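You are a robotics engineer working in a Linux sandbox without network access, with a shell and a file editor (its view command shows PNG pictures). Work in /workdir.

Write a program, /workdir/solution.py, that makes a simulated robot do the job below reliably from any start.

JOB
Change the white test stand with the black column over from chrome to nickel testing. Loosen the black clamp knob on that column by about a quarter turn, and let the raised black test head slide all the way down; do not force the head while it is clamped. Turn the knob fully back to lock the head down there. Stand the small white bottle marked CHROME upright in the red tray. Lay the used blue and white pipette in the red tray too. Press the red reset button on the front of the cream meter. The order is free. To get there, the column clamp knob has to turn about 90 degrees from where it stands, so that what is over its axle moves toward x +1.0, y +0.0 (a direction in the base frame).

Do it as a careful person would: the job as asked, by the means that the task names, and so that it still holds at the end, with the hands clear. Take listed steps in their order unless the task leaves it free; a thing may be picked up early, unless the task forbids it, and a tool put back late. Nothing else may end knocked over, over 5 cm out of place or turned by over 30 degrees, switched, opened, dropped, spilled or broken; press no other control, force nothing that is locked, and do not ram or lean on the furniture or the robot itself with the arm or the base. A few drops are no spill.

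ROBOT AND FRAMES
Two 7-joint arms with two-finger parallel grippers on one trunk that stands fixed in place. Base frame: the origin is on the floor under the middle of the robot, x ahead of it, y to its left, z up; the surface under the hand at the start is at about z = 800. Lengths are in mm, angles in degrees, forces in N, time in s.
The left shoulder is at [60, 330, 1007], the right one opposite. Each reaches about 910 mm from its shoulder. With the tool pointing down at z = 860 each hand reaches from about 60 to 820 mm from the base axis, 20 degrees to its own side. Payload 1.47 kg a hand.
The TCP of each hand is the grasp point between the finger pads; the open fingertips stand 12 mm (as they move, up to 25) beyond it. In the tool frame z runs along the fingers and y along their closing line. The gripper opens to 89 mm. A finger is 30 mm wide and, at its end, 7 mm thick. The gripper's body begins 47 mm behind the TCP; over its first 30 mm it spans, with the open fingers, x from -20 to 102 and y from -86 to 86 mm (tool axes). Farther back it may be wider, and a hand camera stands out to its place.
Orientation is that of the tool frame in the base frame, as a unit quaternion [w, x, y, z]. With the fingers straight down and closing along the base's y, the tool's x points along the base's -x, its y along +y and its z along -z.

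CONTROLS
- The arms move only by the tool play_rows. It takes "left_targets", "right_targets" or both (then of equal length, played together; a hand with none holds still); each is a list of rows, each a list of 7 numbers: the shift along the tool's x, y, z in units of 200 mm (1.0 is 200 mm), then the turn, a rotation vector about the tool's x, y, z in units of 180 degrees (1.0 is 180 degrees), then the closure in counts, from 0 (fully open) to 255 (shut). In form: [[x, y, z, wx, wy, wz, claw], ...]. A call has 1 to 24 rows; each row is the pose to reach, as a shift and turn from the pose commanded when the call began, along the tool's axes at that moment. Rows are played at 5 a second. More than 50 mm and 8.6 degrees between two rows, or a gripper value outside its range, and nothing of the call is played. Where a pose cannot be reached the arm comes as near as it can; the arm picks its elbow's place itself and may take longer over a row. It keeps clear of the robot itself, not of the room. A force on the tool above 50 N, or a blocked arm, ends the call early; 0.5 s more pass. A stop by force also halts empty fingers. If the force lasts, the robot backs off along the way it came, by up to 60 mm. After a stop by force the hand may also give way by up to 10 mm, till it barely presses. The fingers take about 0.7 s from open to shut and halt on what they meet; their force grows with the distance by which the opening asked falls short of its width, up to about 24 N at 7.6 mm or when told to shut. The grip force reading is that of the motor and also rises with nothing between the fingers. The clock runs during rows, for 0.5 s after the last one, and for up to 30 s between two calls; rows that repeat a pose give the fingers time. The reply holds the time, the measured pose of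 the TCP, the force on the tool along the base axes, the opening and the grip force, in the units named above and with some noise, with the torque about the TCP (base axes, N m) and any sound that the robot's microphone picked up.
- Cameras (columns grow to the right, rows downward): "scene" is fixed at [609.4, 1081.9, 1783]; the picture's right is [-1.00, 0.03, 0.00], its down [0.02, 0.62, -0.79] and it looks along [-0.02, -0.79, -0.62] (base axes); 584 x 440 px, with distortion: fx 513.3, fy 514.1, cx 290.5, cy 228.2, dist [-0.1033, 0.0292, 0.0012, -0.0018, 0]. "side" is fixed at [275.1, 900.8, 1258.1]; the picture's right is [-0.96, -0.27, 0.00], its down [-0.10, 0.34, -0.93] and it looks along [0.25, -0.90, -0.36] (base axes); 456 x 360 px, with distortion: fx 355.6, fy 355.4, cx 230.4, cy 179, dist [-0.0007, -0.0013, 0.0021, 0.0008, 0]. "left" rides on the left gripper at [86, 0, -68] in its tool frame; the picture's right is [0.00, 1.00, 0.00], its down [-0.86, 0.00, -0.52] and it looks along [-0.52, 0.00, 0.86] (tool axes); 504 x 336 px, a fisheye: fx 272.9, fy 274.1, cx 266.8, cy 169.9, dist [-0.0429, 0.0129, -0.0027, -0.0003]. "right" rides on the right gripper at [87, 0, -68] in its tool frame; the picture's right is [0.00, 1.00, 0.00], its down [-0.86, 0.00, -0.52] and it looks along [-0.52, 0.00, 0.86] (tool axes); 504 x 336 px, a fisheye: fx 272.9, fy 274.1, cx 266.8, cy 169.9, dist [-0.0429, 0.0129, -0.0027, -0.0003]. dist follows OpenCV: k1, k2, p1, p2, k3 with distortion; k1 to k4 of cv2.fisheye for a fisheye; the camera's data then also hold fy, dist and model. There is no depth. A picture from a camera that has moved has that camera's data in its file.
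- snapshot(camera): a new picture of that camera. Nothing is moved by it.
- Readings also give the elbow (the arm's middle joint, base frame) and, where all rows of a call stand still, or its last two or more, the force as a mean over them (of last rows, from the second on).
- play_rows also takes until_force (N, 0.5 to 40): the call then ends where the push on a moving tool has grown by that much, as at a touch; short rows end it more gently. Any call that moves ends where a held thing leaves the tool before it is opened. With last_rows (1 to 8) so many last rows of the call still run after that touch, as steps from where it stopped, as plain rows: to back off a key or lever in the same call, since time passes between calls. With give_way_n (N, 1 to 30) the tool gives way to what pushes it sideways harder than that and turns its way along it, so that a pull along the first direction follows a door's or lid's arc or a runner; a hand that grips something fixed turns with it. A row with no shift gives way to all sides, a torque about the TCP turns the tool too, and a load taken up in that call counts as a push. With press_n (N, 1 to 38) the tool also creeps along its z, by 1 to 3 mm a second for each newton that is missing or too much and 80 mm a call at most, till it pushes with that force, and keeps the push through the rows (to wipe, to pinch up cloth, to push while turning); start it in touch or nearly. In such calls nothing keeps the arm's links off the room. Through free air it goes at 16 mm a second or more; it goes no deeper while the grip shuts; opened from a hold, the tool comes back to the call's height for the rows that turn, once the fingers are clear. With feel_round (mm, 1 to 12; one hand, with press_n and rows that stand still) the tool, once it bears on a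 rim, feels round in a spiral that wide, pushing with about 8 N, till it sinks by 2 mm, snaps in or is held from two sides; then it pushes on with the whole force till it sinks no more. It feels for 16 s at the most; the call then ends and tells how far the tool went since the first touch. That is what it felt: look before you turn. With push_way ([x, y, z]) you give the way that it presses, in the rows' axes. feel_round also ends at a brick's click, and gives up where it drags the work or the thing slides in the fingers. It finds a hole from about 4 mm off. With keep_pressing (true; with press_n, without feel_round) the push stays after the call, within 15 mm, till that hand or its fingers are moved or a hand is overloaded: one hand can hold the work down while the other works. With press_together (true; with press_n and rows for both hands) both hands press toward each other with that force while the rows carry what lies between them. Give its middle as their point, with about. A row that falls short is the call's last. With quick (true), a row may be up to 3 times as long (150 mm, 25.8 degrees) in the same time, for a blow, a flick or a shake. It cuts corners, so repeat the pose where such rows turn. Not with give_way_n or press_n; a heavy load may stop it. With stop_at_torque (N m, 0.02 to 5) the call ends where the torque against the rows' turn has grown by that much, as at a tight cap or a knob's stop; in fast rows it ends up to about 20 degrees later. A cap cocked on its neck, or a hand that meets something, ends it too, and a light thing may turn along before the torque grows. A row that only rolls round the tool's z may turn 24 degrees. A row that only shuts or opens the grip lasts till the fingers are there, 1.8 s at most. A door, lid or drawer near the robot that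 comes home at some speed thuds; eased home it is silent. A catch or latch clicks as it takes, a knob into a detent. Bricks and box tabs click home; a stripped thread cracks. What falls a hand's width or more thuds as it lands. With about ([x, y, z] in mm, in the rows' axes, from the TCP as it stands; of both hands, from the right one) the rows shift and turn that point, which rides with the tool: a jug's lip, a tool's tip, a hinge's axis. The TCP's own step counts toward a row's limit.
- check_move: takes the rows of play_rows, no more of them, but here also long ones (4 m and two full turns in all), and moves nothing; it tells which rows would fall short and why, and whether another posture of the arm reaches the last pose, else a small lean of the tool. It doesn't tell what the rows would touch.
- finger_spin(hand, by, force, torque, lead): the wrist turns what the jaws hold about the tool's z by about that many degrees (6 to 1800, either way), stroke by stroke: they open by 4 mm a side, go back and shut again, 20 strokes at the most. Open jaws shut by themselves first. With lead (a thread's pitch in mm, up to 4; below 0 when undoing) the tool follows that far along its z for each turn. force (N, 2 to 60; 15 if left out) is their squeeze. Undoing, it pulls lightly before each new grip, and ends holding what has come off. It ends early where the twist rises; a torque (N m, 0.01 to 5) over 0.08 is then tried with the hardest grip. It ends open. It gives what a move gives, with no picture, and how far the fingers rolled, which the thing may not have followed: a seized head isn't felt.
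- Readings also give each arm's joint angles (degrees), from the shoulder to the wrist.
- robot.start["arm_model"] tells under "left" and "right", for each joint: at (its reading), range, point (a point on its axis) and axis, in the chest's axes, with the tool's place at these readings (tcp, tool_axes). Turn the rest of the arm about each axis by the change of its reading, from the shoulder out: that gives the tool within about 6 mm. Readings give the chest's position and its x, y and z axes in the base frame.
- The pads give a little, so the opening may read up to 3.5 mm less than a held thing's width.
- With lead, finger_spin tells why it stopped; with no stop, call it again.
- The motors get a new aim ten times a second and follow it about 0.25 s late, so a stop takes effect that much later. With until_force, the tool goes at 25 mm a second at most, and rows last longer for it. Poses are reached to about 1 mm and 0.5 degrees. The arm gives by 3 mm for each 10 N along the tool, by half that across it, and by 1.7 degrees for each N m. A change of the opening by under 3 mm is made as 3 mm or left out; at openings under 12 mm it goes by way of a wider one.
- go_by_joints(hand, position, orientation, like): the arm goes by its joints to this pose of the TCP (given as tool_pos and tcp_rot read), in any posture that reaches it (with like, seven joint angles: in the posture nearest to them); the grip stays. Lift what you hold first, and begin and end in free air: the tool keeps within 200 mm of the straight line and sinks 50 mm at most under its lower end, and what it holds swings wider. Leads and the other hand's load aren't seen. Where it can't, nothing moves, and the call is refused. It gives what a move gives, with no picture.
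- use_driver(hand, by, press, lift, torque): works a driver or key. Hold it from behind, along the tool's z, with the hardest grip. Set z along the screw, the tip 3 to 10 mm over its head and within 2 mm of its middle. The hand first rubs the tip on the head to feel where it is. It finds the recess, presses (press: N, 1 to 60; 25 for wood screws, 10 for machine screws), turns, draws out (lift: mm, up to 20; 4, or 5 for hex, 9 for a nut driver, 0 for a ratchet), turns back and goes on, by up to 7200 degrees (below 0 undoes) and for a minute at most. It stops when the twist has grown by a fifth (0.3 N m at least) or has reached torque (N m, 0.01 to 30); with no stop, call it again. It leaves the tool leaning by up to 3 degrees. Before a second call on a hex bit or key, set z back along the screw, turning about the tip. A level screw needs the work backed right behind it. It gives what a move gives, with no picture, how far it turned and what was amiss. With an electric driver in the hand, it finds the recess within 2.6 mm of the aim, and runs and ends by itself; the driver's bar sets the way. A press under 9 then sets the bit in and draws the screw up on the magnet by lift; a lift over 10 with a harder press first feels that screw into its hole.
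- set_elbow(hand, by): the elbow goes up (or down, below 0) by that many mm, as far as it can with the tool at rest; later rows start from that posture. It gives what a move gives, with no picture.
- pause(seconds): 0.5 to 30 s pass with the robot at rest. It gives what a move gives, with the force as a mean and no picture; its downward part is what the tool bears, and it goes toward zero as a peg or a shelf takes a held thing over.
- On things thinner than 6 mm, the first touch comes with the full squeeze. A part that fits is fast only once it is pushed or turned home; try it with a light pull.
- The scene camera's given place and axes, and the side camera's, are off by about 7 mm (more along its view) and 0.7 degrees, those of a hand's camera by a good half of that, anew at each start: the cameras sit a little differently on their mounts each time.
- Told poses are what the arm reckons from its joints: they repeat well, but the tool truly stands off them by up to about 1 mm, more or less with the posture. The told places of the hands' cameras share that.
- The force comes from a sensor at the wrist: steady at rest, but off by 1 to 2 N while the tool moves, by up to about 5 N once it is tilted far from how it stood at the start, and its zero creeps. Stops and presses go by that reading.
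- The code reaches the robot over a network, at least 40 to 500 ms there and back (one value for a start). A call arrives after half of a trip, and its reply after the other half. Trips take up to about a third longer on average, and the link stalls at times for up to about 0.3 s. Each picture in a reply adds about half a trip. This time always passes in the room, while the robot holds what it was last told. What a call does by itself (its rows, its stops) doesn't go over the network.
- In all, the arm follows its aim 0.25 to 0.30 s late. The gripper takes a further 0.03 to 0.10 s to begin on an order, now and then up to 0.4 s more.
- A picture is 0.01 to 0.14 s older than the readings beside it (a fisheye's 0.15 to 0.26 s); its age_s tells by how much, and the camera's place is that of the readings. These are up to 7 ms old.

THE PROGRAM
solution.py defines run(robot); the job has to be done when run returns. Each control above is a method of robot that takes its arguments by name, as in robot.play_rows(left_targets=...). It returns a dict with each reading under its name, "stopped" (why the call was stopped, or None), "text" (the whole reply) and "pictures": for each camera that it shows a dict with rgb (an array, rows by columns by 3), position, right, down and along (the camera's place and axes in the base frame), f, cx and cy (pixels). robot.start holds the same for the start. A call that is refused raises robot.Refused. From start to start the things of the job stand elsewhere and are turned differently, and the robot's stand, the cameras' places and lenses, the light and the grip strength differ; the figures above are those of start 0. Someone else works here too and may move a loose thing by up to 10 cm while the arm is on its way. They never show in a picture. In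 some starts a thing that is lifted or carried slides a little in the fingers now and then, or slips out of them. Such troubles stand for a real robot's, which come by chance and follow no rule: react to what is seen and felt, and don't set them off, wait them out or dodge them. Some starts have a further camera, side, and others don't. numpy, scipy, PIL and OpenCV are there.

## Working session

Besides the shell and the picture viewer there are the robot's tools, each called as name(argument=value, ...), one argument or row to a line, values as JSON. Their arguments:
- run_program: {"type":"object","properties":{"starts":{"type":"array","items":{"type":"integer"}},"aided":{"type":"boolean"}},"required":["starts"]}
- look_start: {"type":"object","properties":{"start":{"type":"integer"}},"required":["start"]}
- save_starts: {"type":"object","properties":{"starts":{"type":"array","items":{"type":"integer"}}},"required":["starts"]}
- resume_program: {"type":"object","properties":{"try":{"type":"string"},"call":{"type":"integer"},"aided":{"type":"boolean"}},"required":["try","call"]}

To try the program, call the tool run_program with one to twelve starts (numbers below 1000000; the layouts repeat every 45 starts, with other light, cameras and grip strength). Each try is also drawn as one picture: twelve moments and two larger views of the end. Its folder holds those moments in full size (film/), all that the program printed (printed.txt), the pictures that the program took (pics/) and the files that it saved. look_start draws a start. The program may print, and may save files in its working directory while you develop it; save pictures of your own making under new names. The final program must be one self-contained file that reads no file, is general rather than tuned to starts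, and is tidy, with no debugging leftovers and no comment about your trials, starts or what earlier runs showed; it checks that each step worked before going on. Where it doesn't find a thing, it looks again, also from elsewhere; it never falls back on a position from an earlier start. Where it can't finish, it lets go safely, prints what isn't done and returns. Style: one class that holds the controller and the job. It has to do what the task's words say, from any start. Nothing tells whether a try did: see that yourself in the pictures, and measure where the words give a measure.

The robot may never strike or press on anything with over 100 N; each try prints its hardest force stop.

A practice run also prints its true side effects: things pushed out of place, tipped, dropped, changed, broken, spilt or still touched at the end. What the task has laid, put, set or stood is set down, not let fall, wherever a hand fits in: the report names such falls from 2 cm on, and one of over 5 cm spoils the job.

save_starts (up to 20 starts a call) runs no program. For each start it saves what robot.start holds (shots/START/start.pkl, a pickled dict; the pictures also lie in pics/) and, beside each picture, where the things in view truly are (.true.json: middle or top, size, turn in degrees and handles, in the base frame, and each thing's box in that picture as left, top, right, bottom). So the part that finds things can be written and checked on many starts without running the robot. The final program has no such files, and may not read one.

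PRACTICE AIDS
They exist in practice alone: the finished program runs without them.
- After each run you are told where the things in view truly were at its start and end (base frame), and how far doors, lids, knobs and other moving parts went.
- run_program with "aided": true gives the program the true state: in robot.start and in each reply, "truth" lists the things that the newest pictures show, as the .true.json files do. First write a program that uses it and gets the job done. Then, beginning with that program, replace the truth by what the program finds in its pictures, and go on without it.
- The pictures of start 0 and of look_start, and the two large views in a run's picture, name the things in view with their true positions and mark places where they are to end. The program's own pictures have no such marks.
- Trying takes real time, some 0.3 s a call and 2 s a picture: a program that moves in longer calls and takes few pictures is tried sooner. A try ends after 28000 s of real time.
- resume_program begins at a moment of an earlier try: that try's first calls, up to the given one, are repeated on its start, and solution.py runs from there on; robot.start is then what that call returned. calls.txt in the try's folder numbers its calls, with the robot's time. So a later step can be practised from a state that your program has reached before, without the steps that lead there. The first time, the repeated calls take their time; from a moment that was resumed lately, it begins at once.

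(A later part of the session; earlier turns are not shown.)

View /workdir/v/a.png

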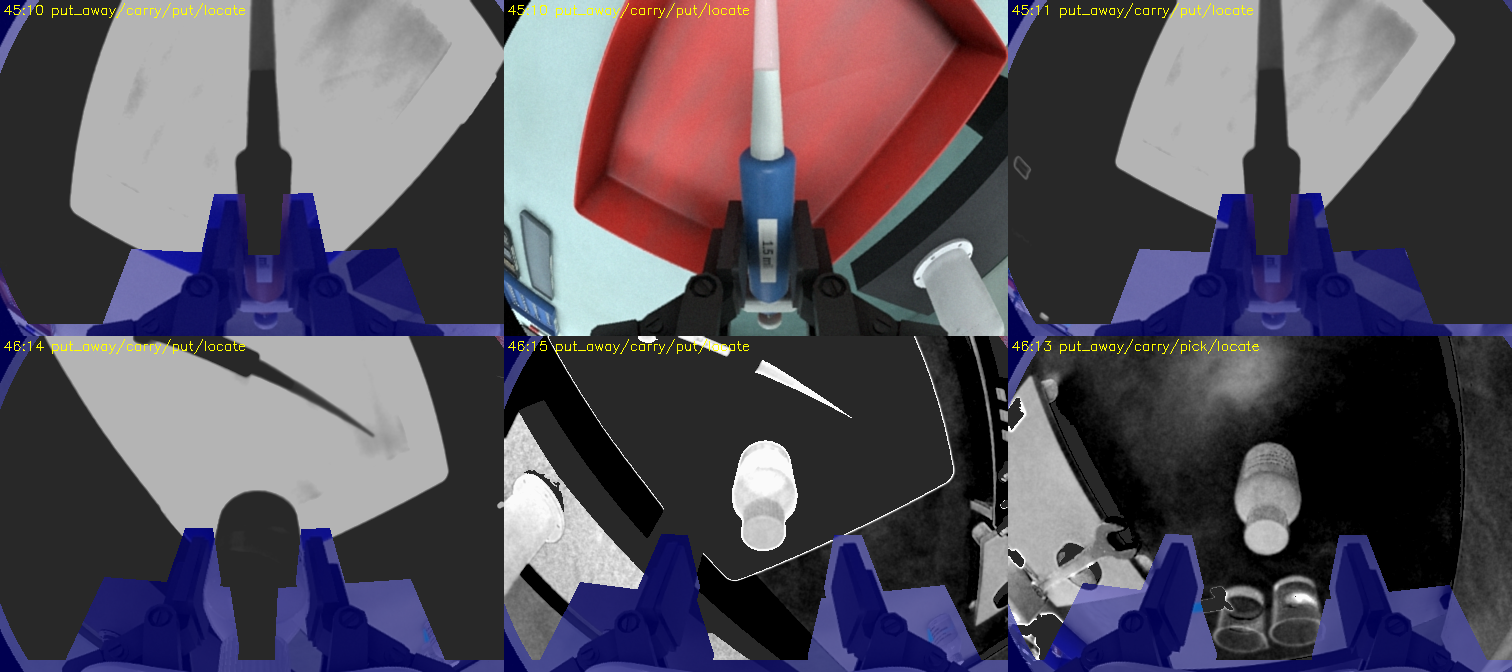

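```bash
cd /workdir && cat mk.sh && wc -l src/*.py && cat src/a_geom.py src/b_calib.py
```

```text
#!/bin/bash
# mk.sh [dev]: builds solution.py
cd /workdir
if [ "$1" = dev ]; then cat src/[a-e]*.py src/x_dev.py > solution.py; else cat src/[a-e]*.py > solution.py; fi
python3 -c "import ast;ast.parse(open('solution.py').read())" && wc -l solution.py
  192 src/a_geom.py
  121 src/b_calib.py
  221 src/c_vision.py
   65 src/c_xlabel.py
  184 src/d_motion.py
  420 src/e_job.py
   28 src/x_dev.py
 1231 total
"""Changes the test stand over from chrome to nickel testing.

Everything is found with the two hand cameras, by fitting the known shapes of
the things to the pictures.  Lengths are in mm and angles in degrees; a pose is
a pair (position, rotation matrix) in the base frame.
"""
from types import SimpleNamespace

import cv2
import numpy as np
from scipy.ndimage import map_coordinates
from scipy.optimize import least_squares
from scipy.spatial.transform import Rotation

HANDS = ("left", "right")
SIDE = {"left": 1.0, "right": -1.0}
X, Y, Z = np.eye(3)
DOWN = np.diag([-1.0, 1.0, -1.0])
BENCH = 800.0
OPEN = 89.0
CAMERA_PLACE = np.array([86.0, 0.0, -68.9])
CAMERA_AXES = np.array([[0.0, -0.856, -0.517], [1.0, 0.0, 0.0], [0.0, -0.517, 0.856]])
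USUAL_POSTURE = [23, -27, 0, 112, 0, 95, -67]
LEVEL_POSTURE = [20, 20, 0, 100, -60, 25, -25]
KNOB_IN_HAND = np.array([-7.0, 0.0, 11.0])


# ---------------------------------------------------------------- geometry

def length(v):
    return np.linalg.norm(v, axis=-1)


def unit(v):
    v = np.asarray(v, float)
    return v / length(v)[..., None]


def turn(axis, degrees):
    """Rotation matrix about a unit axis."""
    return cv2.Rodrigues(np.radians(degrees) * np.asarray(axis, float))[0]


def turn_of(rotation):
    """Rotation vector of a matrix, in degrees."""
    return np.degrees(Rotation.from_matrix(rotation).as_rotvec())


def heading(degrees):
    """Level unit vectors at these azimuths."""
    a = np.radians(degrees)
    return np.stack([np.cos(a), np.sin(a), 0 * a], -1)


def azimuth(v):
    return np.degrees(np.arctan2(v[..., 1], v[..., 0]))


def at_height(point, z):
    return np.array([point[0], point[1], z], float)


def facing(yaw, pitch=0.0):
    """Tool axes: fingers down, then swung forward by pitch, then turned by yaw.

    The camera is behind the fingers, seen along the yaw direction; a pitch
    above zero brings it under them and a pitch below zero over them."""
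    return turn(Z, yaw) @ turn(Y, -pitch) @ DOWN


def hub(hand):
    """The pose in free air from which a hand sets out."""
    return np.array([360, 200 * SIDE[hand], 1150]), facing(90 * SIDE[hand])


def shifted(pose, by):
    return pose[0] + by, pose[1]


def between(start, end, step, swing, long_way=False):
    """Evenly spaced poses after start, up to end."""
    spin = turn_of(start[1].T @ end[1])
    if long_way:
        spin = spin - 360 * unit(spin)
    count = int(max(1, np.ceil(length(end[0] - start[0]) / step), np.ceil(length(spin) / swing)))
    return [(start[0] + (end[0] - start[0]) * f, start[1] @ turn(spin, f))
            for f in np.arange(1, count + 1) / count]


def grid(*axes):
    return np.stack(np.meshgrid(*axes, indexing="ij"), -1).reshape(-1, len(axes))


def block(low, high, origin=(0, 0, 0), yaw=0.0, rounding=0.0):
    """An upright obstacle: middle, half sizes, yaw and a radius added in plan."""
    low, high = np.array(low, float), np.array(high, float)
    return np.r_[origin + turn(Z, yaw) @ (low + high) / 2, (high - low) / 2, yaw, rounding]


def gaps(balls, blocks):
    """Distances between balls (x, y, z, radius) and obstacles."""
    d = balls[:, None, :3] - blocks[:, :3]
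    c, s = heading(blocks[:, 6]).T[:2]
    out = np.abs([c * d[..., 0] + s * d[..., 1], c * d[..., 1] - s * d[..., 0], d[..., 2]])
    out -= blocks[:, 3:6].T[:, None]
    level = np.hypot(*np.maximum(out[:2], 0)) + np.minimum(out[:2].max(0), 0) - blocks[:, 7]
    outside = np.hypot(np.maximum(level, 0), np.maximum(out[2], 0))
    return outside + np.minimum(np.maximum(level, out[2]), 0) - balls[:, 3:]


# ---------------------------------------------------------------- arm model

def arm_model(start, hand):
    model = start["arm_model"][hand]
    origin, axes = np.array(start["chest position"]), np.array(start["chest axes"])
    return SimpleNamespace(
        at=np.array(model["at"]), limits=np.array(model["range"]).T + [[8], [-8]],
        points=origin + np.array(model["point"]) @ axes, axes=unit(np.array(model["axis"]) @ axes),
        tcp=origin + np.array(model["tcp"]) @ axes, tool=(np.array(model["tool_axes"]) @ axes).T)


def forward(arm, joints):
    """Tool pose, and a point on each joint's axis with that axis."""
    rotation, shift = np.eye(3), np.zeros(3)
    points, axes = np.empty((7, 3)), np.empty((7, 3))
    for i, change in enumerate(joints - arm.at):
        points[i], axes[i] = rotation @ arm.points[i] + shift, rotation @ arm.axes[i]
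        step = turn(axes[i], change)
        rotation, shift = step @ rotation, step @ (shift - points[i]) + points[i]
    return (rotation @ arm.tcp + shift, rotation @ arm.tool), points, axes


def inverse(arm, pose, joints, rounds=8):
    """Joint angles near the given ones that reach the pose, or None."""
    for _ in range(rounds):
        (place, rotation), points, axes = forward(arm, joints)
        miss = np.r_[pose[0] - place, 200 * cv2.Rodrigues(pose[1] @ rotation.T)[0].ravel()]
        if length(miss) < 1:
            return joints if 27 < joints[3] < 152 and abs(joints[5]) > 10 else None
        jacobian = np.r_[np.cross(axes, place - points).T, 200 * axes.T]
        step = np.degrees(jacobian.T @ np.linalg.solve(jacobian @ jacobian.T + 100 * np.eye(6), miss))
        joints = np.clip(joints + step * min(1, 12 / np.abs(step).max()), *arm.limits)
    return None


def hand_balls(pose, opening, load=()):
    """Balls (x, y, z, radius) that cover the hand and its load."""
    half = opening / 2
    reach = np.sqrt(55 ** 2 - (half - 9) ** 2) - 42
    finger = [(x, half + 4, z + reach, 8) for x in (-8, 8) for z in (3, -12, -28)]
    finger += [(0, half + 16, reach - 44, 13), (0, 41 + 0.7 * half, 1.9 * reach - 70, 12),
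               (0, 27, -72, 28), (0, 22, -110, 38), (-42, 8, -102, 27)]
    balls = np.array([(x, side * y, z, radius) for x, y, z, radius in finger for side in (-1, 1)]
                     + [(0, 0, -150, 40), (0, 0, -195, 42), (0, 0, -247, 45), (88, 0, -70, 24), (60, 0, -100, 14)]
                     + list(load), float)
    return np.c_[pose[0] + balls[:, :3] @ pose[1].T, balls[:, 3]]


def arm_balls(arm, joints, opening, load=()):
    """Balls that cover the hand, its load and the forearm."""
    pose, points, axes = forward(arm, joints)
    wrist, elbow = points[5], points[3]
    back = axes[4] * np.sign(axes[4] @ (elbow - wrist))
    forearm = [(*(wrist + along * back + aside * axes[5]), radius) for along, aside, radius in (
        (0, 0, 46), (0, 58, 44), (60, 60, 42), (120, 45, 42), (180, 5, 46), (260, 0, 50), (340, 0, 55))]
    return np.vstack([hand_balls(pose, opening, load), forearm, [(*elbow, 75)]])


# ---------------------------------------------------------------- cameras

def project(view, points):
    """Pixels (column, row) of points in a fisheye view."""
    local = (points - view.place) @ view.axes
    aside = np.hypot(local[..., 0], local[..., 1]) + 1e-9
    angle = np.minimum(np.arctan2(aside, local[..., 2]), 1.5)
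    radius = angle * np.polyval(view.bend, angle * angle)
    return view.centre + view.focal * local[..., :2] * (radius / aside)[..., None]


def sight_lines(view, pixels):
    flat = (pixels - view.centre) / view.focal
    angle = radius = length(flat) + 1e-9
    for _ in range(8):
        angle = radius / np.polyval(view.bend, angle * angle)
    local = np.concatenate([flat * (np.sin(angle) / radius)[..., None], np.cos(angle)[..., None]], -1)
    return local @ view.axes.T


def sample(image, pixels):
    """Image values at pixels; not a number outside the picture."""
    return map_coordinates(image, [pixels[..., 1], pixels[..., 0]], order=1, cval=np.nan)

def edge_offsets(image, pixels, normals):
    """How far along each normal the image rises most steeply, within 4 pixels, and by how much it rises."""
    steps = np.arange(-4, 4.1, 0.25)
    profile = sample(image, pixels[:, None] + steps[:, None] * normals[:, None])
    rise = np.nan_to_num(np.diff(profile))
    peak = np.maximum(rise - 0.4 * rise.max(1, keepdims=True), 0) + 1e-9
    return peak @ (steps[1:] - 0.125) / peak.sum(1), np.sum(rise * (peak > 1e-9), 1)


def aiming(camera, direction, roll=0.0):
    """Tool pose that has the camera at this place, looking this way."""
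    direction = unit(direction)
    slope = np.degrees(np.arccos(-direction[2]))
    rotation = turn(direction, roll) @ facing(azimuth(direction), slope - 31.1)
    return camera - rotation @ CAMERA_PLACE, rotation


def looking_down(camera):
    """Tool pose that has the camera at this place, looking straight down."""
    rotation = facing(180, -31)
    return camera - rotation @ CAMERA_PLACE, rotation


def mounted(view, mount, tool=None):
    """The view with its camera set on the tool.

    A mount is the camera's shift and turn (three numbers each) from where it is meant to sit."""
    place, rotation = tool or view.tool
    return SimpleNamespace(**{
        **vars(view), "place": place + rotation @ (CAMERA_PLACE + mount[:3]),
        "axes": rotation @ CAMERA_AXES @ turn(mount[3:6], 1)})


def behind_hand(view):
    """Mask of the pixels that show the hand itself or lie outside the lens."""
    rows, columns = view.rgb.shape[:2]
    radius = length((grid(np.arange(rows), np.arange(columns))[:, ::-1] - view.centre) / view.focal)
    mask = (radius > 1.04).reshape(rows, columns).astype(np.uint8)
    mask[-12:] = 1
    half, tip = view.opening / 2, min(25, 14 + 0.3 * (OPEN - view.opening))
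    for side in (-1, 1):
        for part in (box((-17, half - 2, -40), (17, half + 11, tip)),
                     box((-20, half - 14, -60), (20, half + 36, tip - 38))):
            corners = project(view, view.tool[0] + (part * (1, side, 1)) @ view.tool[1].T)
            cv2.fillConvexPoly(mask, cv2.convexHull(corners.astype(np.int32)), 1)
    return mask


def finger_check(views):
    """A first mount from the open fingers' outline, and a function that tells how far a mount misses it."""
    half = 44.45
    strokes = (((-9, half, 10.17), (8, half, 10.17), Z, 8),
               ((-14.13, half, -12), (-14.13, half, 4), -X, 8),
               ((15, half + 2.3, 10.45), (15, half + 4.3, 10.45), Z, 3),
               ((15, half + 7.79, -3), (15, half + 7.79, 7), Y, 6),
               ((15, half + 8.7, -23), (15, half + 8.7, -9), Y, 7))
    points, along, outward = np.array(
        [np.array([point, unit(np.subtract(end, start)), out]) * (1, side, 1) for side in (-1, 1)
         for start, end, out, count in strokes for point in np.linspace(start, end, count)]).swapaxes(0, 1)
    grey = np.mean([view.rgb.mean(2) for view in views], 0)

    def seen(mount, spots):
        return project(mounted(views[0], mount, (np.zeros(3), np.eye(3))), spots)

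    mount = np.zeros(7)
    normal = unit(seen(mount, points + along) - seen(mount, points))[:, ::-1] * (1, -1)
    normal *= np.sign(np.sum(normal * (seen(mount, points + outward) - seen(mount, points)), 1))[:, None]
    shifts = grid(*[np.arange(-14, 14.5)] * 3)
    pixels = seen(mount, points - shifts[:, None])
    smooth = np.log(cv2.GaussianBlur(grey, (0, 0), 1.2) + 10)
    contrast = np.minimum(sample(smooth, pixels + 2 * normal) - sample(smooth, pixels - 2 * normal), 0.6)
    mount[:3] = shifts[np.nansum(contrast, 1).argmax()]
    for _ in range(3):
        offsets, strength = edge_offsets(grey, seen(mount, points), normal)
        edges, clear = seen(mount, points) + normal * offsets[:, None], strength > 15

        def misses(trial):
            """The seventh number of a trial is how much the fingers' edges bloom, in pixels."""
            apart = np.sum((seen(trial, points) - edges) * normal, 1) + trial[6]
            return np.r_[apart[clear], trial * (0.03, 0.03, 0.03, 0.6, 0.6, 0.6, 0.3)]

        mount = least_squares(misses, mount, loss="soft_l1", f_scale=0.3).x
    return mount, misses


def calibrate(views):
    """Both cameras' mounts, from their fingers and from the spots that the views share."""
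    firsts, checks = zip(*[finger_check([view for view in views if view.hand == hand]) for hand in HANDS])

    def cameras(x):
        return [mounted(view, x.reshape(2, -1)[HANDS.index(view.hand)]) for view in views]

    x, spots, pairs = np.concatenate(firsts), [], []
    sift = cv2.SIFT_create(contrastThreshold=0.012)
    for view in cameras(x):
        grey, free = (cv2.resize(image, None, fx=2, fy=2) for image in (
            view.rgb.mean(2).astype(np.uint8), 1 - cv2.dilate(behind_hand(view), np.ones((9, 9)))))
        keys, looks = sift.detectAndCompute(grey, free)
        spots.append((cv2.KeyPoint_convert(keys) / 2 - 0.375, looks))
    for i, j in grid(range(len(views)), range(len(views))):
        if i < j and length(views[i].tool[0] - views[j].tool[0]) > 60:
            found = cv2.BFMatcher().knnMatch(spots[i][1], spots[j][1], k=2)
            pairs += [(i, j, *spots[i][0][a.queryIdx], *spots[j][0][a.trainIdx])
                      for a, b in found if a.distance < 0.75 * b.distance]
    pairs = np.array(pairs).reshape(-1, 6)
    owners, pixels = pairs[:, :2].astype(int), pairs[:, 2:].reshape(-1, 2, 2)

    def passes(x):
        """How far the two sight lines to each spot pass each other, in pixels."""
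        lines, places = np.empty((2, len(pairs), 2, 3))
        for i, view in enumerate(cameras(x)):
            lines[owners == i], places[owners == i] = sight_lines(view, pixels[owners == i]), view.place
        planes = np.cross(unit(places[:, 1:] - places[:, :1]), lines)
        return view.focal[0] * np.sum(planes[:, 0] * lines[:, 1], 1) / np.hypot(*length(planes).T)

    for limit in (8, 3, 1.5):
        good = np.abs(passes(x)) < limit
        x = least_squares(lambda x: np.r_[0.5 * passes(x)[good], checks[0](x[:7]), checks[1](x[7:])],
                          x, loss="soft_l1", f_scale=0.3).x
    return dict(zip(HANDS, x.reshape(2, -1)))
```

```bash
cd /workdir && cat src/c_vision.py src/c_xlabel.py
```

```text
# ---------------------------------------------------------------- shapes

def box(low, high):
    return grid(*zip(low, high)).astype(float)


def lathe(axis, *stations, origin=(0, 0, 0)):
    """Points on the rings of a round part; stations are (distance along the axis, radius)."""
    ring = np.roll(heading(np.arange(0, 360, 10.0)), np.argmax(axis) + 1, 1)
    return np.vstack([np.add(origin, distance * axis) + radius * ring for distance, radius in stations])


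def probes(*groups):
    """Weighted points (x, y, z, weight) from groups of (total weight, xs, ys, zs)."""
    return np.vstack([np.c_[grid(*axes), np.full(len(grid(*axes)), weight / len(grid(*axes)))]
                      for weight, *axes in groups])


def model(tone, *parts, **more):
    """What is known of a thing, round its site (x, y, z, yaw).

    parts: convex sets of points that stand out in its tone; probes: where that tone (or the hint's) is expected
    and where it is not; reach: how far a fit searches; least: the poorest fit that counts; bulk: the room it takes.
    For a thing to carry: balls that cover it, its width, the opening and the TCP's height for coming at it,
    and groups of holds (the tool's poses on it), the plainest group first."""
    return SimpleNamespace(**{"tone": tone, "hint": tone, "parts": parts, **more})


BOTTLE = model(
    "white", lathe(Z, (0, 20), (3, 22), (56, 22), (62, 21), (70, 17), (79, 10)), lathe(Z, (79, 12), (97, 12)),
    probes=probes((0.5, [-8, 8], [-8, 8], [20, 50]), (-0.25, [-36, 36], [-12, 12], [20, 50]),
                  (-0.25, [-12, 12], [-36, 36], [20, 50]), (0.5, [0], [0], [90]), (-0.5, [-20, 20], [-20, 20], [90])),
    yaws=[0], guesses=8, reach=(10, 10, 0, 0), least=0.33, bulk=[((0, 0, 0), (0, 0, 97), 22)],
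    balls=np.array([(0, 0, 30, 22), (0, 0, 60, 22)] + [(*point, 8) for point in lathe(Z, (8, 14))[::4]]),
    width=44, opening=70, above=140, free_yaws=range(0, 360, 20), twist_step=20,
    holds=[[(55 * Z, facing(yaw, -tilt)) for yaw in range(0, 360, 20)] for tilt in (0, 15, 30, 40)])
PIPETTE = model(
    "blue", lathe(X, (-43, 7), (-39, 10), (40, 10), origin=(0, 0, 11)),
    probes=probes((1, [-36, -24, 24, 36], [-4, 4], [12]), (-0.5, [-30, 0, 30], [-24, 24], [12]),
                  (-0.5, [-72, 72], [0], [12])),
    yaws=np.arange(0, 180, 10), guesses=3, reach=(10, 10, 0, 10), least=0.45, bulk=[((-140, 0, 0), (78, 0, 26), 13)],
    balls=np.array([(x, 0, 11, 4 if x < -75 else 17 if x == 48 else 11) for x in range(-147, 90, 15)]),
    width=20, opening=34, above=115, free_yaws=(0,), twist_step=130,
    holds=[[(along * X + 11 * Z + turn(X, lean) @ (0, 0, 16.5 + 0.2 * abs(lean)), turn(X, lean) @ facing(yaw))
            for along in alongs for lean in leans for yaw in (0, 180)]
           for alongs, leans in (([0], [0]), ([0, -22, 16], [0, 10, -10]))])
COLLAR_END = probes((1, [46, 50], [-12, 12], [18]), (-1, [-46, -50], [-12, 12], [18]),
                    (1, [-60, -66], [0], [14]), (-1, [60, 66], [0], [14]))
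TRAY = model(
    "red", np.vstack([box((-134, -99, 58), (134, 99, 58)), box((-130, -95, 1), (130, 95, 1))]),
    probes=probes((1, [-120, -60, 0, 60, 120], [-84, 0, 84], [30]), (-0.5, [-152, 152], [-80, 0, 80], [30]),
                  (-0.5, [-110, 0, 110], [-116, 116], [30])),
    yaws=np.arange(0, 180, 6), guesses=2, reach=(24, 24, 0, 8), least=0.48, inside=(128, 93), floor=4,
    bulk=[((-134, y - 3, 0), (134, y + 3, 58), 0) for y in (-96, 96)]
    + [((x - 3, -99, 0), (x + 3, 99, 58), 0) for x in (-131, 131)])
METER = model(
    "teal", np.array([(0.13 * (z - 59), y, z) for y in (-42, 218) for z in (43.5, 93)]),
    probes=probes((1, [0], np.arange(-40, 220, 16), [50, 68, 86]), (-0.4, [0], [-58, 234], [50, 68, 86]),
                  (-0.6, [-40, 40], [0, 90, 180], [68])),
    yaws=np.arange(-20, 21, 4), guesses=3, reach=(14, 14, 0, 5), least=0.28,
    bulk=[((-10, -55, 0), (255, 232, 76), 0), ((-2, -55, 0), (255, 232, 104), 0)])
BUTTON = model("red", lathe(X, (0, 3.7), (4, 3.7)), reach=(0, 8, 8, 0), least=0.25, on_meter=np.array([-7, 0, 60.2]))
# The stand's site is on the bench under its knob.  Its bulk is its plate, the spanner
# on it, its head and the tall press that stands beside it.
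STAND = model(
    "white", box((-235, -140, 26), (20, 94, 36)), hint="dark",
    probes=probes((1, [0], [-31], [87, 147, 207, 267]), (-0.5, [0], [-55, -7], [87, 147, 267]),
                  (1, [-140, -110], [-104, -76], [207]), (-1, [-125], [-140, -28], [207]), (-0.5, [0], [20], [207])),
    yaws=[-12, 0, 12], guesses=2, reach=(48, 48, 0, 14), least=0.3, knob_height=207, head_travel=90,
    bulk=[((-239, -146, 0), (24, 94, 38), 0), ((-191, -176, 0), (-136, 84, 65), 0),
          ((-186, -116, 45), (24, 9, 295), 0), ((-496, -696, 0), (49, -468, 760), 0)])
HEAD = model(
    "dark", lathe(Y, (-4.5, 10), (2.5, 10)), box((-19.5, -50, -22), (18.5, -14, 18.5)),
    lathe(Z, (-75, 6.5), (85, 6.5), origin=(0, -31, 0)), box((-120, -56, -8), (0, -53, 9)),
    lathe(Y, (-115, 31), (-66, 31), origin=(-125.5, 0, 21)), reach=(12, 12, 12, 4), least=0.55)
THINGS = {"stand": STAND, "meter": METER, "tray": TRAY, "pipette": PIPETTE, "bottle": BOTTLE, "other bottle": BOTTLE}


# ---------------------------------------------------------------- finding things

def colour_logs(rgb):
    """Log of red over green, of blue over green and of green."""
    red, green, blue = cv2.split(np.log(cv2.GaussianBlur(rgb, (0, 0), 0.7) + 6))
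    return red - green, blue - green, green


def bench_colour(views):
    """The bench top's colour as one camera sees it."""
    spots = grid(np.arange(350, 520, 8), np.arange(-500, 500, 8), [BENCH])
    logs = np.hstack([[sample(log, project(view, spots)) for log in colour_logs(view.rgb)] for view in views])
    return np.median(logs[:, np.abs(logs[0]) < 0.4], 1)


def tones(view, bench):
    """Pictures of how white, red, blue, teal and dark each pixel is; blank behind the hand."""
    warm, cool, light = (log - usual for log, usual in zip(colour_logs(view.rgb), bench))
    pale = (warm < 0.25) & (np.abs(cool) < 0.15) & (light > -1.2)
    maps = {"white": np.where(pale, np.clip(warm / 0.08, -0.3, 1.5), 0),
            "red": np.clip((warm + np.minimum(cool + 0.25, 0) - 0.15) / 0.65, 0, 1),
            "blue": np.clip((cool - 0.05) / 0.25, 0, 1) * (warm < 0.05),
            "teal": np.clip((-warm - 0.1) / 0.3, 0, 1),
            "dark": -light}
    hidden = behind_hand(view)
    return {name: np.where(hidden, np.nan, tone).astype(np.float32) for name, tone in maps.items()}


def on_site(points, site):
    return site[:3] + points @ turn(Z, site[3]).T


def likely_sites(views, thing, count):
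    """The sites on the bench where the thing's probes meet its tone best."""
    cell = 4.0
    xs, ys = np.arange(60, 1060, cell), np.arange(-760, 800, cell)
    layers = {}
    for height in set(thing.probes[:, 2]):
        seen = np.array([sample(view.tones[thing.hint], project(view, grid(xs, ys, [BENCH + height]))) for view in views])
        votes = np.isfinite(seen).sum(0)
        layers[height] = (np.nansum(seen, 0) / np.maximum(votes, min(len(views), 2))).reshape(len(xs), len(ys))
    scores = np.array([sum(weight * np.roll(layers[height], np.rint(-(turn(Z, yaw) @ (x, y, 0))[:2] / cell).astype(int), (0, 1))
                           for x, y, height, weight in thing.probes) for yaw in thing.yaws])
    scores[:, (xs < 230) | (xs > 930)] = scores[:, :, (ys < -640) | (ys > 660)] = -9
    sites = []
    for _ in range(count):
        k, i, j = np.unravel_index(scores.argmax(), scores.shape)
        sites.append(np.array([xs[i], ys[j], BENCH, thing.yaws[k]]))
        scores[:, np.hypot(xs[:, None] - xs[i], ys - ys[j]) < 36] = -9
    return sites


def outline(view, parts):
    """Points on the outline of the parts as the view sees it, and its outward normals in the picture."""
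    along = unit(np.vstack(parts).mean(0) - view.place)
    right = unit(np.cross(view.axes[:, 1], along))
    basis = np.column_stack([right, np.cross(along, right)])

    def flat(points):
        depth = np.maximum((points - view.place) @ along, 1)
        return (1000 * (points - view.place) @ basis / depth[:, None]).astype(np.float32)

    loops = [part[cv2.convexHull(flat(part), returnPoints=False)[:, 0]] for part in parts]
    spacing = sum(length(np.diff(loop, axis=0)).sum() for loop in loops) / 120
    points, ahead = [], []
    for loop in loops:
        closed = np.vstack([loop, loop[:1]])
        run = np.r_[0, np.cumsum(length(np.diff(closed, axis=0)))]
        marks = np.arange(spacing / 2, run[-1], spacing)
        here, next_to = (np.column_stack([np.interp(marks + d, run, c) for c in closed.T]) for d in (0, 0.2))
        free = [all(other is loop or cv2.pointPolygonTest(flat(other), spot.tolist(), True) < -2 for other in loops)
                for spot in flat(here)]
        points.append(here[free])
        ahead.append(next_to[free])
    points, ahead = np.vstack(points), np.vstack(ahead)
    return points, unit(project(view, ahead) - project(view, points) + 1e-9)[:, ::-1] * (1, -1)


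def fit(views, thing, site, reach=None):
    """The site at which the thing's outline lies on the edges of its tone, and how well, from 0 to 1.

    The reach tells how far to search in x, y, z and yaw; where it is 0 the site is kept."""
    site, reach = np.array(site, float), np.array(reach or thing.reach, float)
    free = np.eye(4)[reach > 0]

    def outlines():
        for view in views:
            points, normals = outline(view, [on_site(part, site) for part in thing.parts])
            shown = np.isfinite(sample(view.tones[thing.tone], project(view, points)))
            scale = view.focal[0] / length(points[shown] - view.place)
            yield view, view.tones[thing.tone], points[shown] - site[:3], normals[shown], scale

    def pixels_of(view, points, changes):
        (x, y, z), (cos, sin, _) = points.T, heading(changes[:, 3]).T[..., None]
        turned = np.stack([cos * x - sin * y, sin * x + cos * y, z + 0 * cos], -1)
        return project(view, turned + (site + changes)[:, None, :3])

    def agreement(changes, slack):
        total, weight = np.zeros(len(changes)), 10.0
        for view, tone, points, normals, scale in outlines():
            pixels, gap = pixels_of(view, points, changes), normals * np.maximum(1.5, slack * scale)[:, None]
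            contrast = np.clip(sample(tone, pixels - gap) - sample(tone, pixels + gap), -0.5, 1)
            total, weight = total + np.nan_to_num(contrast) @ scale, weight + scale.sum()
        return total / weight

    span = reach
    while span[:3].max() > 5:
        changes = grid(*[np.linspace(-r, r, 7) if r else [0] for r in span])
        site = site + changes[agreement(changes, span[:3].max() / 2.5).argmax()]
        span = span / 2
    for _ in range(4):
        slopes, misses, weights = [], [], []
        for view, tone, points, normals, scale in outlines():
            pixels, *nudged = pixels_of(view, points, np.vstack([np.zeros(4), free]))
            offsets, strength = edge_offsets(-tone, pixels, normals)
            slopes.append(np.sum((nudged - pixels) * normals, -1).T)
            misses.append(offsets)
            weights.append(np.clip(strength, 0, 1))
        slopes, misses, weights = np.vstack(slopes), np.concatenate(misses), np.concatenate(weights)
        step = np.zeros(len(free))
        for _ in range(6):
            trust = slopes.T * weights / (1 + (slopes @ step - misses) ** 2)
            step = np.linalg.solve(trust @ slopes + 0.05 * np.eye(len(free)), trust @ misses)
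        site = site + np.clip(step, -4, 4) @ free
    return site, agreement(np.zeros((1, 4)), 0)[0]


def collar_ahead(views, site):
    """The pipette's site, turned so that its collar and plunger lie toward the yaw."""
    spots = [(view, project(view, on_site(COLLAR_END[:, :3], site))) for view in views]
    shades = np.array([sample(view.tones["white"] - view.tones["dark"], pixels) for view, pixels in spots])
    shades = np.nan_to_num(shades - np.nanmean(shades, 1, keepdims=True))
    return site + (0, 0, 0, 180 * (shades.sum(0) @ COLLAR_END[:, 3] < 0))


def balls_at(thing, site):
    return np.c_[on_site(thing.balls[:, :3], site), thing.balls[:, 3]]


def tool_at(site, hold):
    return on_site(hold[0], site), turn(Z, site[3]) @ hold[1]


# ---------------------------------------------------------------- reading a bottle's label

DOTS = 4.0
ROUND = np.arange(-276, 276) / DOTS
UP = np.arange(52 * DOTS, 16 * DOTS, -1) / DOTS
LETTER_WIDTHS = dict(zip("ABCEFGHIKLMNORSTUY12o. ", (
    72, 67, 72, 67, 61, 78, 78, 39, 78, 67, 94, 72, 78, 72, 56, 67, 72, 72, 50, 50, 50, 25, 25)))
COMMON_LINES = (("ELECTROLYTE SOLUTION", 59, 44.7, 3.1), ("IONBURY REAGENTS", 57, 30.2, 3.7),
                ("IRRITANT", 28.6, 23.5, 3.9))
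METAL_LINES = {"chrome": ("No. 1 FOR CHROME", 42.6, 38.7, 3.0), "nickel": ("No. 2 FOR NICKEL", 42.6, 38.7, 3.2)}


def ink(image):
    """Keeps the detail that has the size of the letters' strokes."""
    image = image.astype(np.float32)
    return cv2.GaussianBlur(image, (0, 0), 0.3 * DOTS) - cv2.GaussianBlur(image, (0, 0), 1.5 * DOTS)


def lettering(*lines):
    """The unrolled label with these lines (text, width, height on the bottle, height of the letters)."""
    sheet = np.zeros((len(UP), len(ROUND)), np.float32)
    for text, width, z, size in lines:
        marks = np.cumsum([0] + [LETTER_WIDTHS[letter] for letter in text])
        marks = np.rint((width * (marks / marks[-1] - 0.5) - ROUND[0]) * DOTS).astype(int)
        top, rows = round((UP[0] - z - size / 2) * DOTS), round(size * DOTS)
        for letter, left, right in zip(text, marks, marks[1:]):
            if letter.isupper():
                glyph = cv2.putText(np.zeros((90, 90), np.uint8), letter, (10, 70), cv2.FONT_HERSHEY_TRIPLEX, 2, 255, 4)
                x, y, w, h = cv2.boundingRect(glyph)
                sheet[top:top + rows, left:right - 1] = cv2.resize(
                    glyph[y:y + h, x:x + w], (right - 1 - left, rows), interpolation=cv2.INTER_AREA)
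    return sheet


def read_label(view, site):
    """Which metal the bottle's label names, if that can be read, and the azimuth of that word, if the label shows."""
    toward = azimuth(view.place - site[:3])
    around = ROUND[np.abs(ROUND) < 19]
    skin = site[:3] + 22 * heading(toward + np.degrees(around / 22)) + UP[:, None, None] * Z
    seen = ink(-np.nan_to_num(sample(np.log(view.rgb.mean(2) + 6), project(view, skin))))
    seen = np.clip(seen, *np.percentile(seen, (2, 98))).astype(np.float32)
    common = np.pad(ink(lettering(*COMMON_LINES)), ((12, 12), (0, 0)))
    match = cv2.matchTemplate(common, seen, cv2.TM_CCORR)
    match /= length(seen.ravel()) * np.sqrt(cv2.matchTemplate(common ** 2, np.ones_like(seen), cv2.TM_CCORR) + 2e6)
    row, column = np.unravel_index(match.argmax(), match.shape)
    middle = ROUND[column + len(around) // 2]
    rows = np.flatnonzero(np.abs(UP - 38.7) < 2.8)
    columns = np.flatnonzero((ROUND > -1) & (ROUND < 22) & (np.abs(ROUND - middle) < 17))
    scores = {}
    if len(columns) > 14 * DOTS:
        for metal, line in METAL_LINES.items():
            word = ink(lettering(line))[np.ix_(rows, columns)]
            near = seen[max(0, rows[0] + 12 - row - 3):rows[-1] + 12 - row + 4,
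                        columns[0] - column - 4:columns[-1] - column + 5]
            scores[metal] = cv2.matchTemplate(near, word, cv2.TM_CCOEFF_NORMED).max()
    word_at = toward + np.degrees((10.5 - middle) / 22)
    if match.max() < 0.33:
        return None, None
    if scores and max(scores.values()) > max(0.55, min(scores.values()) + 0.15):
        return max(scores, key=scores.get), word_at
    return None, word_at
```

```bash
cd /workdir && cat src/d_motion.py
```

```text
# ---------------------------------------------------------------- the robot

class Changeover:
    """The controller and the job."""

    def __init__(self, robot):
        self.robot = robot
        self.state = robot.start
        self.arms = {hand: arm_model(robot.start, hand) for hand in HANDS}
        self.closure = {hand: 0 for hand in HANDS}
        self.mounts, self.bench, self.sites = {}, {}, {}
        self.label_read = False
        self.knob, self.knob_turn, self.head_down = None, 0.0, False
        self.obstacles = {
            "bench": [block((200, -1500, 700), (1200, 1500, BENCH))],
            "small things": [block((200, -1500, 700), (1200, 1500, BENCH + 66))],
            "unseen things": [block((230, -1500, BENCH), (1200, 1500, 1000)),
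                              block((250, -1500, BENCH), (1200, -520, 1800))],
            "robot": [block((-120, -450, 0), (160, 450, 745)), block((-40, -20, 745), (0, 20, 1800), rounding=35)]
            + [block((0, 0, -270), (0, 0, 70), arm.points[1], rounding=75) for arm in self.arms.values()]}

    # ------------------------------------------------------------ readings

    def pose(self, hand):
        w, *xyz = self.state[hand + "_tcp_rot"]
        return np.array(self.state[hand + "_tool_pos"]), Rotation.from_quat([*xyz, w]).as_matrix()

    def joints(self, hand):
        return np.array(self.state[hand + "_joint angles"])

    def force(self, hand):
        return np.array(self.state[hand + "_force"])

    def opening(self, hand):
        return self.state[hand + "_gripper_width"]

    def holds(self, hand, width):
        return self.closure[hand] == 255 and -5 < self.opening(hand) - width < 4

    def look(self, hand):
        picture = self.robot.snapshot(camera=hand)["pictures"][hand]
        view = SimpleNamespace(
            hand=hand, tool=self.pose(hand), opening=self.opening(hand), rgb=picture["rgb"].astype(np.float32),
            focal=np.array([picture["f"], picture["fy"]]), centre=np.array([picture["cx"], picture["cy"]]),
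            bend=np.r_[picture["dist"][::-1], 1])
        return self.prepared(view) if self.mounts else view

    def prepared(self, view):
        view = mounted(view, self.mounts[view.hand])
        view.tones = tones(view, self.bench[view.hand])
        return view

    # ------------------------------------------------------------ moving

    def play(self, hand, poses, rest=2, **options):
        """Plays the poses in one call, then rests; tells whether it ran to its end."""
        place, rotation = self.pose(hand)
        rows = [np.r_[rotation.T @ (p - place) / 200, turn_of(rotation.T @ r) / 180].tolist()
                + [self.closure[hand]] for p, r in poses]
        self.state = self.robot.play_rows(**{hand + "_targets": rows + rows[-1:] * rest}, **options)
        return not self.state["stopped"]

    def follow(self, hand, poses, **options):
        for first in range(0, len(poses), 22):
            last = first + 22 >= len(poses)
            if not self.play(hand, poses[first:first + 22], rest=2 * last, **options):
                raise RuntimeError(f"the {hand} hand was {self.state['stopped']}")
            place, rotation = self.pose(hand)
            goal = poses[:first + 22][-1]
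            if length(place - goal[0]) > 8 or length(turn_of(rotation.T @ goal[1])) > 3:
                raise RuntimeError(f"the {hand} hand fell short of its pose")

    def move(self, hand, pose, step=30, swing=7.5, **options):
        self.follow(hand, between(self.pose(hand), pose, step, swing), **options)

    def shift(self, hand, by, step=30):
        self.move(hand, shifted(self.pose(hand), by), step)

    def feel(self, hand, by, step, force):
        """Shifts the hand in rows of this length till it meets that force; tells whether it did."""
        pose = self.pose(hand)
        return not self.play(hand, between(pose, shifted(pose, by), step, 1), rest=1, until_force=force)

    def grip(self, hand, opening):
        closure = int(np.clip(round(255 * (1 - opening / OPEN)), 0, 255))
        if closure != self.closure[hand]:
            self.closure[hand] = closure
            self.play(hand, [self.pose(hand)])

    def go_by_joints(self, hand, pose, like):
        self.state = self.robot.go_by_joints(
            hand=hand, position=pose[0].tolist(), like=list(like),
            orientation=np.roll(Rotation.from_matrix(pose[1]).as_quat(), 1).tolist())
        if length(self.pose(hand)[0] - pose[0]) > 10:
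            raise RuntimeError(f"the {hand} arm did not change its posture")

    def in_reach(self, hand, pose):
        return length(pose[0] - 247 * pose[1][:, 2] - self.arms[hand].points[1]) < 705

    def blocks(self, ignore=()):
        return [shape for name, shapes in self.obstacles.items() if name not in ignore for shape in shapes]

    def plan(self, hand, targets, after=None, opening=OPEN, load=(), ignore=(), enough=0.0):
        """Works out straight moves through the targets, from the present pose or a plan's end.

        Gives the poses, the last joint angles and the least room to any obstacle,
        or None where a pose is out of reach or the room is less than enough."""
        arm, other = self.arms[hand], HANDS[hand == "left"]
        blocks = np.array(self.blocks(ignore) + [
            block((0, 0, -r), (0, 0, r), ball, rounding=r + 15)
            for *ball, r in arm_balls(self.arms[other], self.joints(other), OPEN)])

        def room_at(joints):
            return gaps(arm_balls(arm, joints, opening, load), blocks)

        def leg(pose, joints, target, long_way):
            poses, room = between(pose, target, 30, 7.5, long_way), np.inf
            for pose in poses:
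                joints = inverse(arm, pose, joints)
                rooms = None if joints is None else room_at(joints)
                if rooms is None or (rooms < needed).any():
                    return None
                room = min(room, rooms.min())
            return SimpleNamespace(poses=poses, joints=joints, room=room)

        whole = SimpleNamespace(poses=[], joints=after.joints if after else self.joints(hand), room=np.inf)
        pose = after.poses[-1] if after else self.pose(hand)
        needed = np.minimum(enough, room_at(whole.joints) - 1)
        for target in targets:
            part = leg(pose, whole.joints, target, False)
            spin = turn_of(target[1] @ pose[1].T)
            if not part and abs(spin[2]) > max(30, 0.8 * length(spin)):
                part = leg(pose, whole.joints, target, True)
            if not part:
                return None
            whole = SimpleNamespace(poses=whole.poses + part.poses, joints=part.joints,
                                    room=min(whole.room, part.room))
            pose = target
        return whole

    def route(self, hand, target, heights=(1000, 1080, 940), enough=10.0, **options):
        """A plan for a free way to the target, over or round whatever stands between."""
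        start, tilts = self.pose(hand), not len(options.get("load", ()))
        for detour in range(2 + tilts) if self.in_reach(hand, target) else ():
            for z in heights:
                over = [(at_height(place, max(z, place[2])), rotation) for place, rotation in (start, target)]
                near = [(np.r_[min(place[0], 400), place[1:]], rotation) for place, rotation in over]
                via = ([], near, [near[0], hub(hand), near[1]])[detour]
                way = self.plan(hand, [over[0], *via, over[1], target], enough=enough, **options)
                if way:
                    return way
        return None

    def travel(self, hand, *targets, **options):
        """Takes the hand to the first of the targets that it has a free way to."""
        for target in targets:
            way = self.route(hand, target, **options)
            if way:
                return self.follow(hand, way.poses)
        raise RuntimeError(f"the {hand} hand has no free way to {targets[0][0].round()}")

    def swung_to(self, hand, target):
        """The hand's pose at this place with the wrist wound as it is now."""
        (place, rotation), shoulder = self.pose(hand), self.arms[hand].points[1]
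        return target, turn(Z, azimuth(target - shoulder) - azimuth(place - shoulder)) @ rotation

    def gather(self, hand):
        """Takes the hand to its hub and the arm into its usual posture."""
        if np.abs(self.joints(hand) - USUAL_POSTURE).max() > 5:
            self.travel(hand, hub(hand), self.swung_to(hand, hub(hand)[0]), opening=self.opening(hand))
        if np.abs(self.joints(hand) - USUAL_POSTURE).max() > 5:
            self.go_by_joints(hand, hub(hand), USUAL_POSTURE)

    def park(self, hand):
        rest = np.array([170, 400 * SIDE[hand], 1150]), hub(hand)[1]
        if length(self.pose(hand)[0] - rest[0]) > 10:
            self.gather(hand)
            self.travel(hand, rest)

    def set_out(self, hand):
        """Has the other hand out of the way and this one at its hub."""
        self.park(HANDS[hand == "left"])
        self.gather(hand)
```

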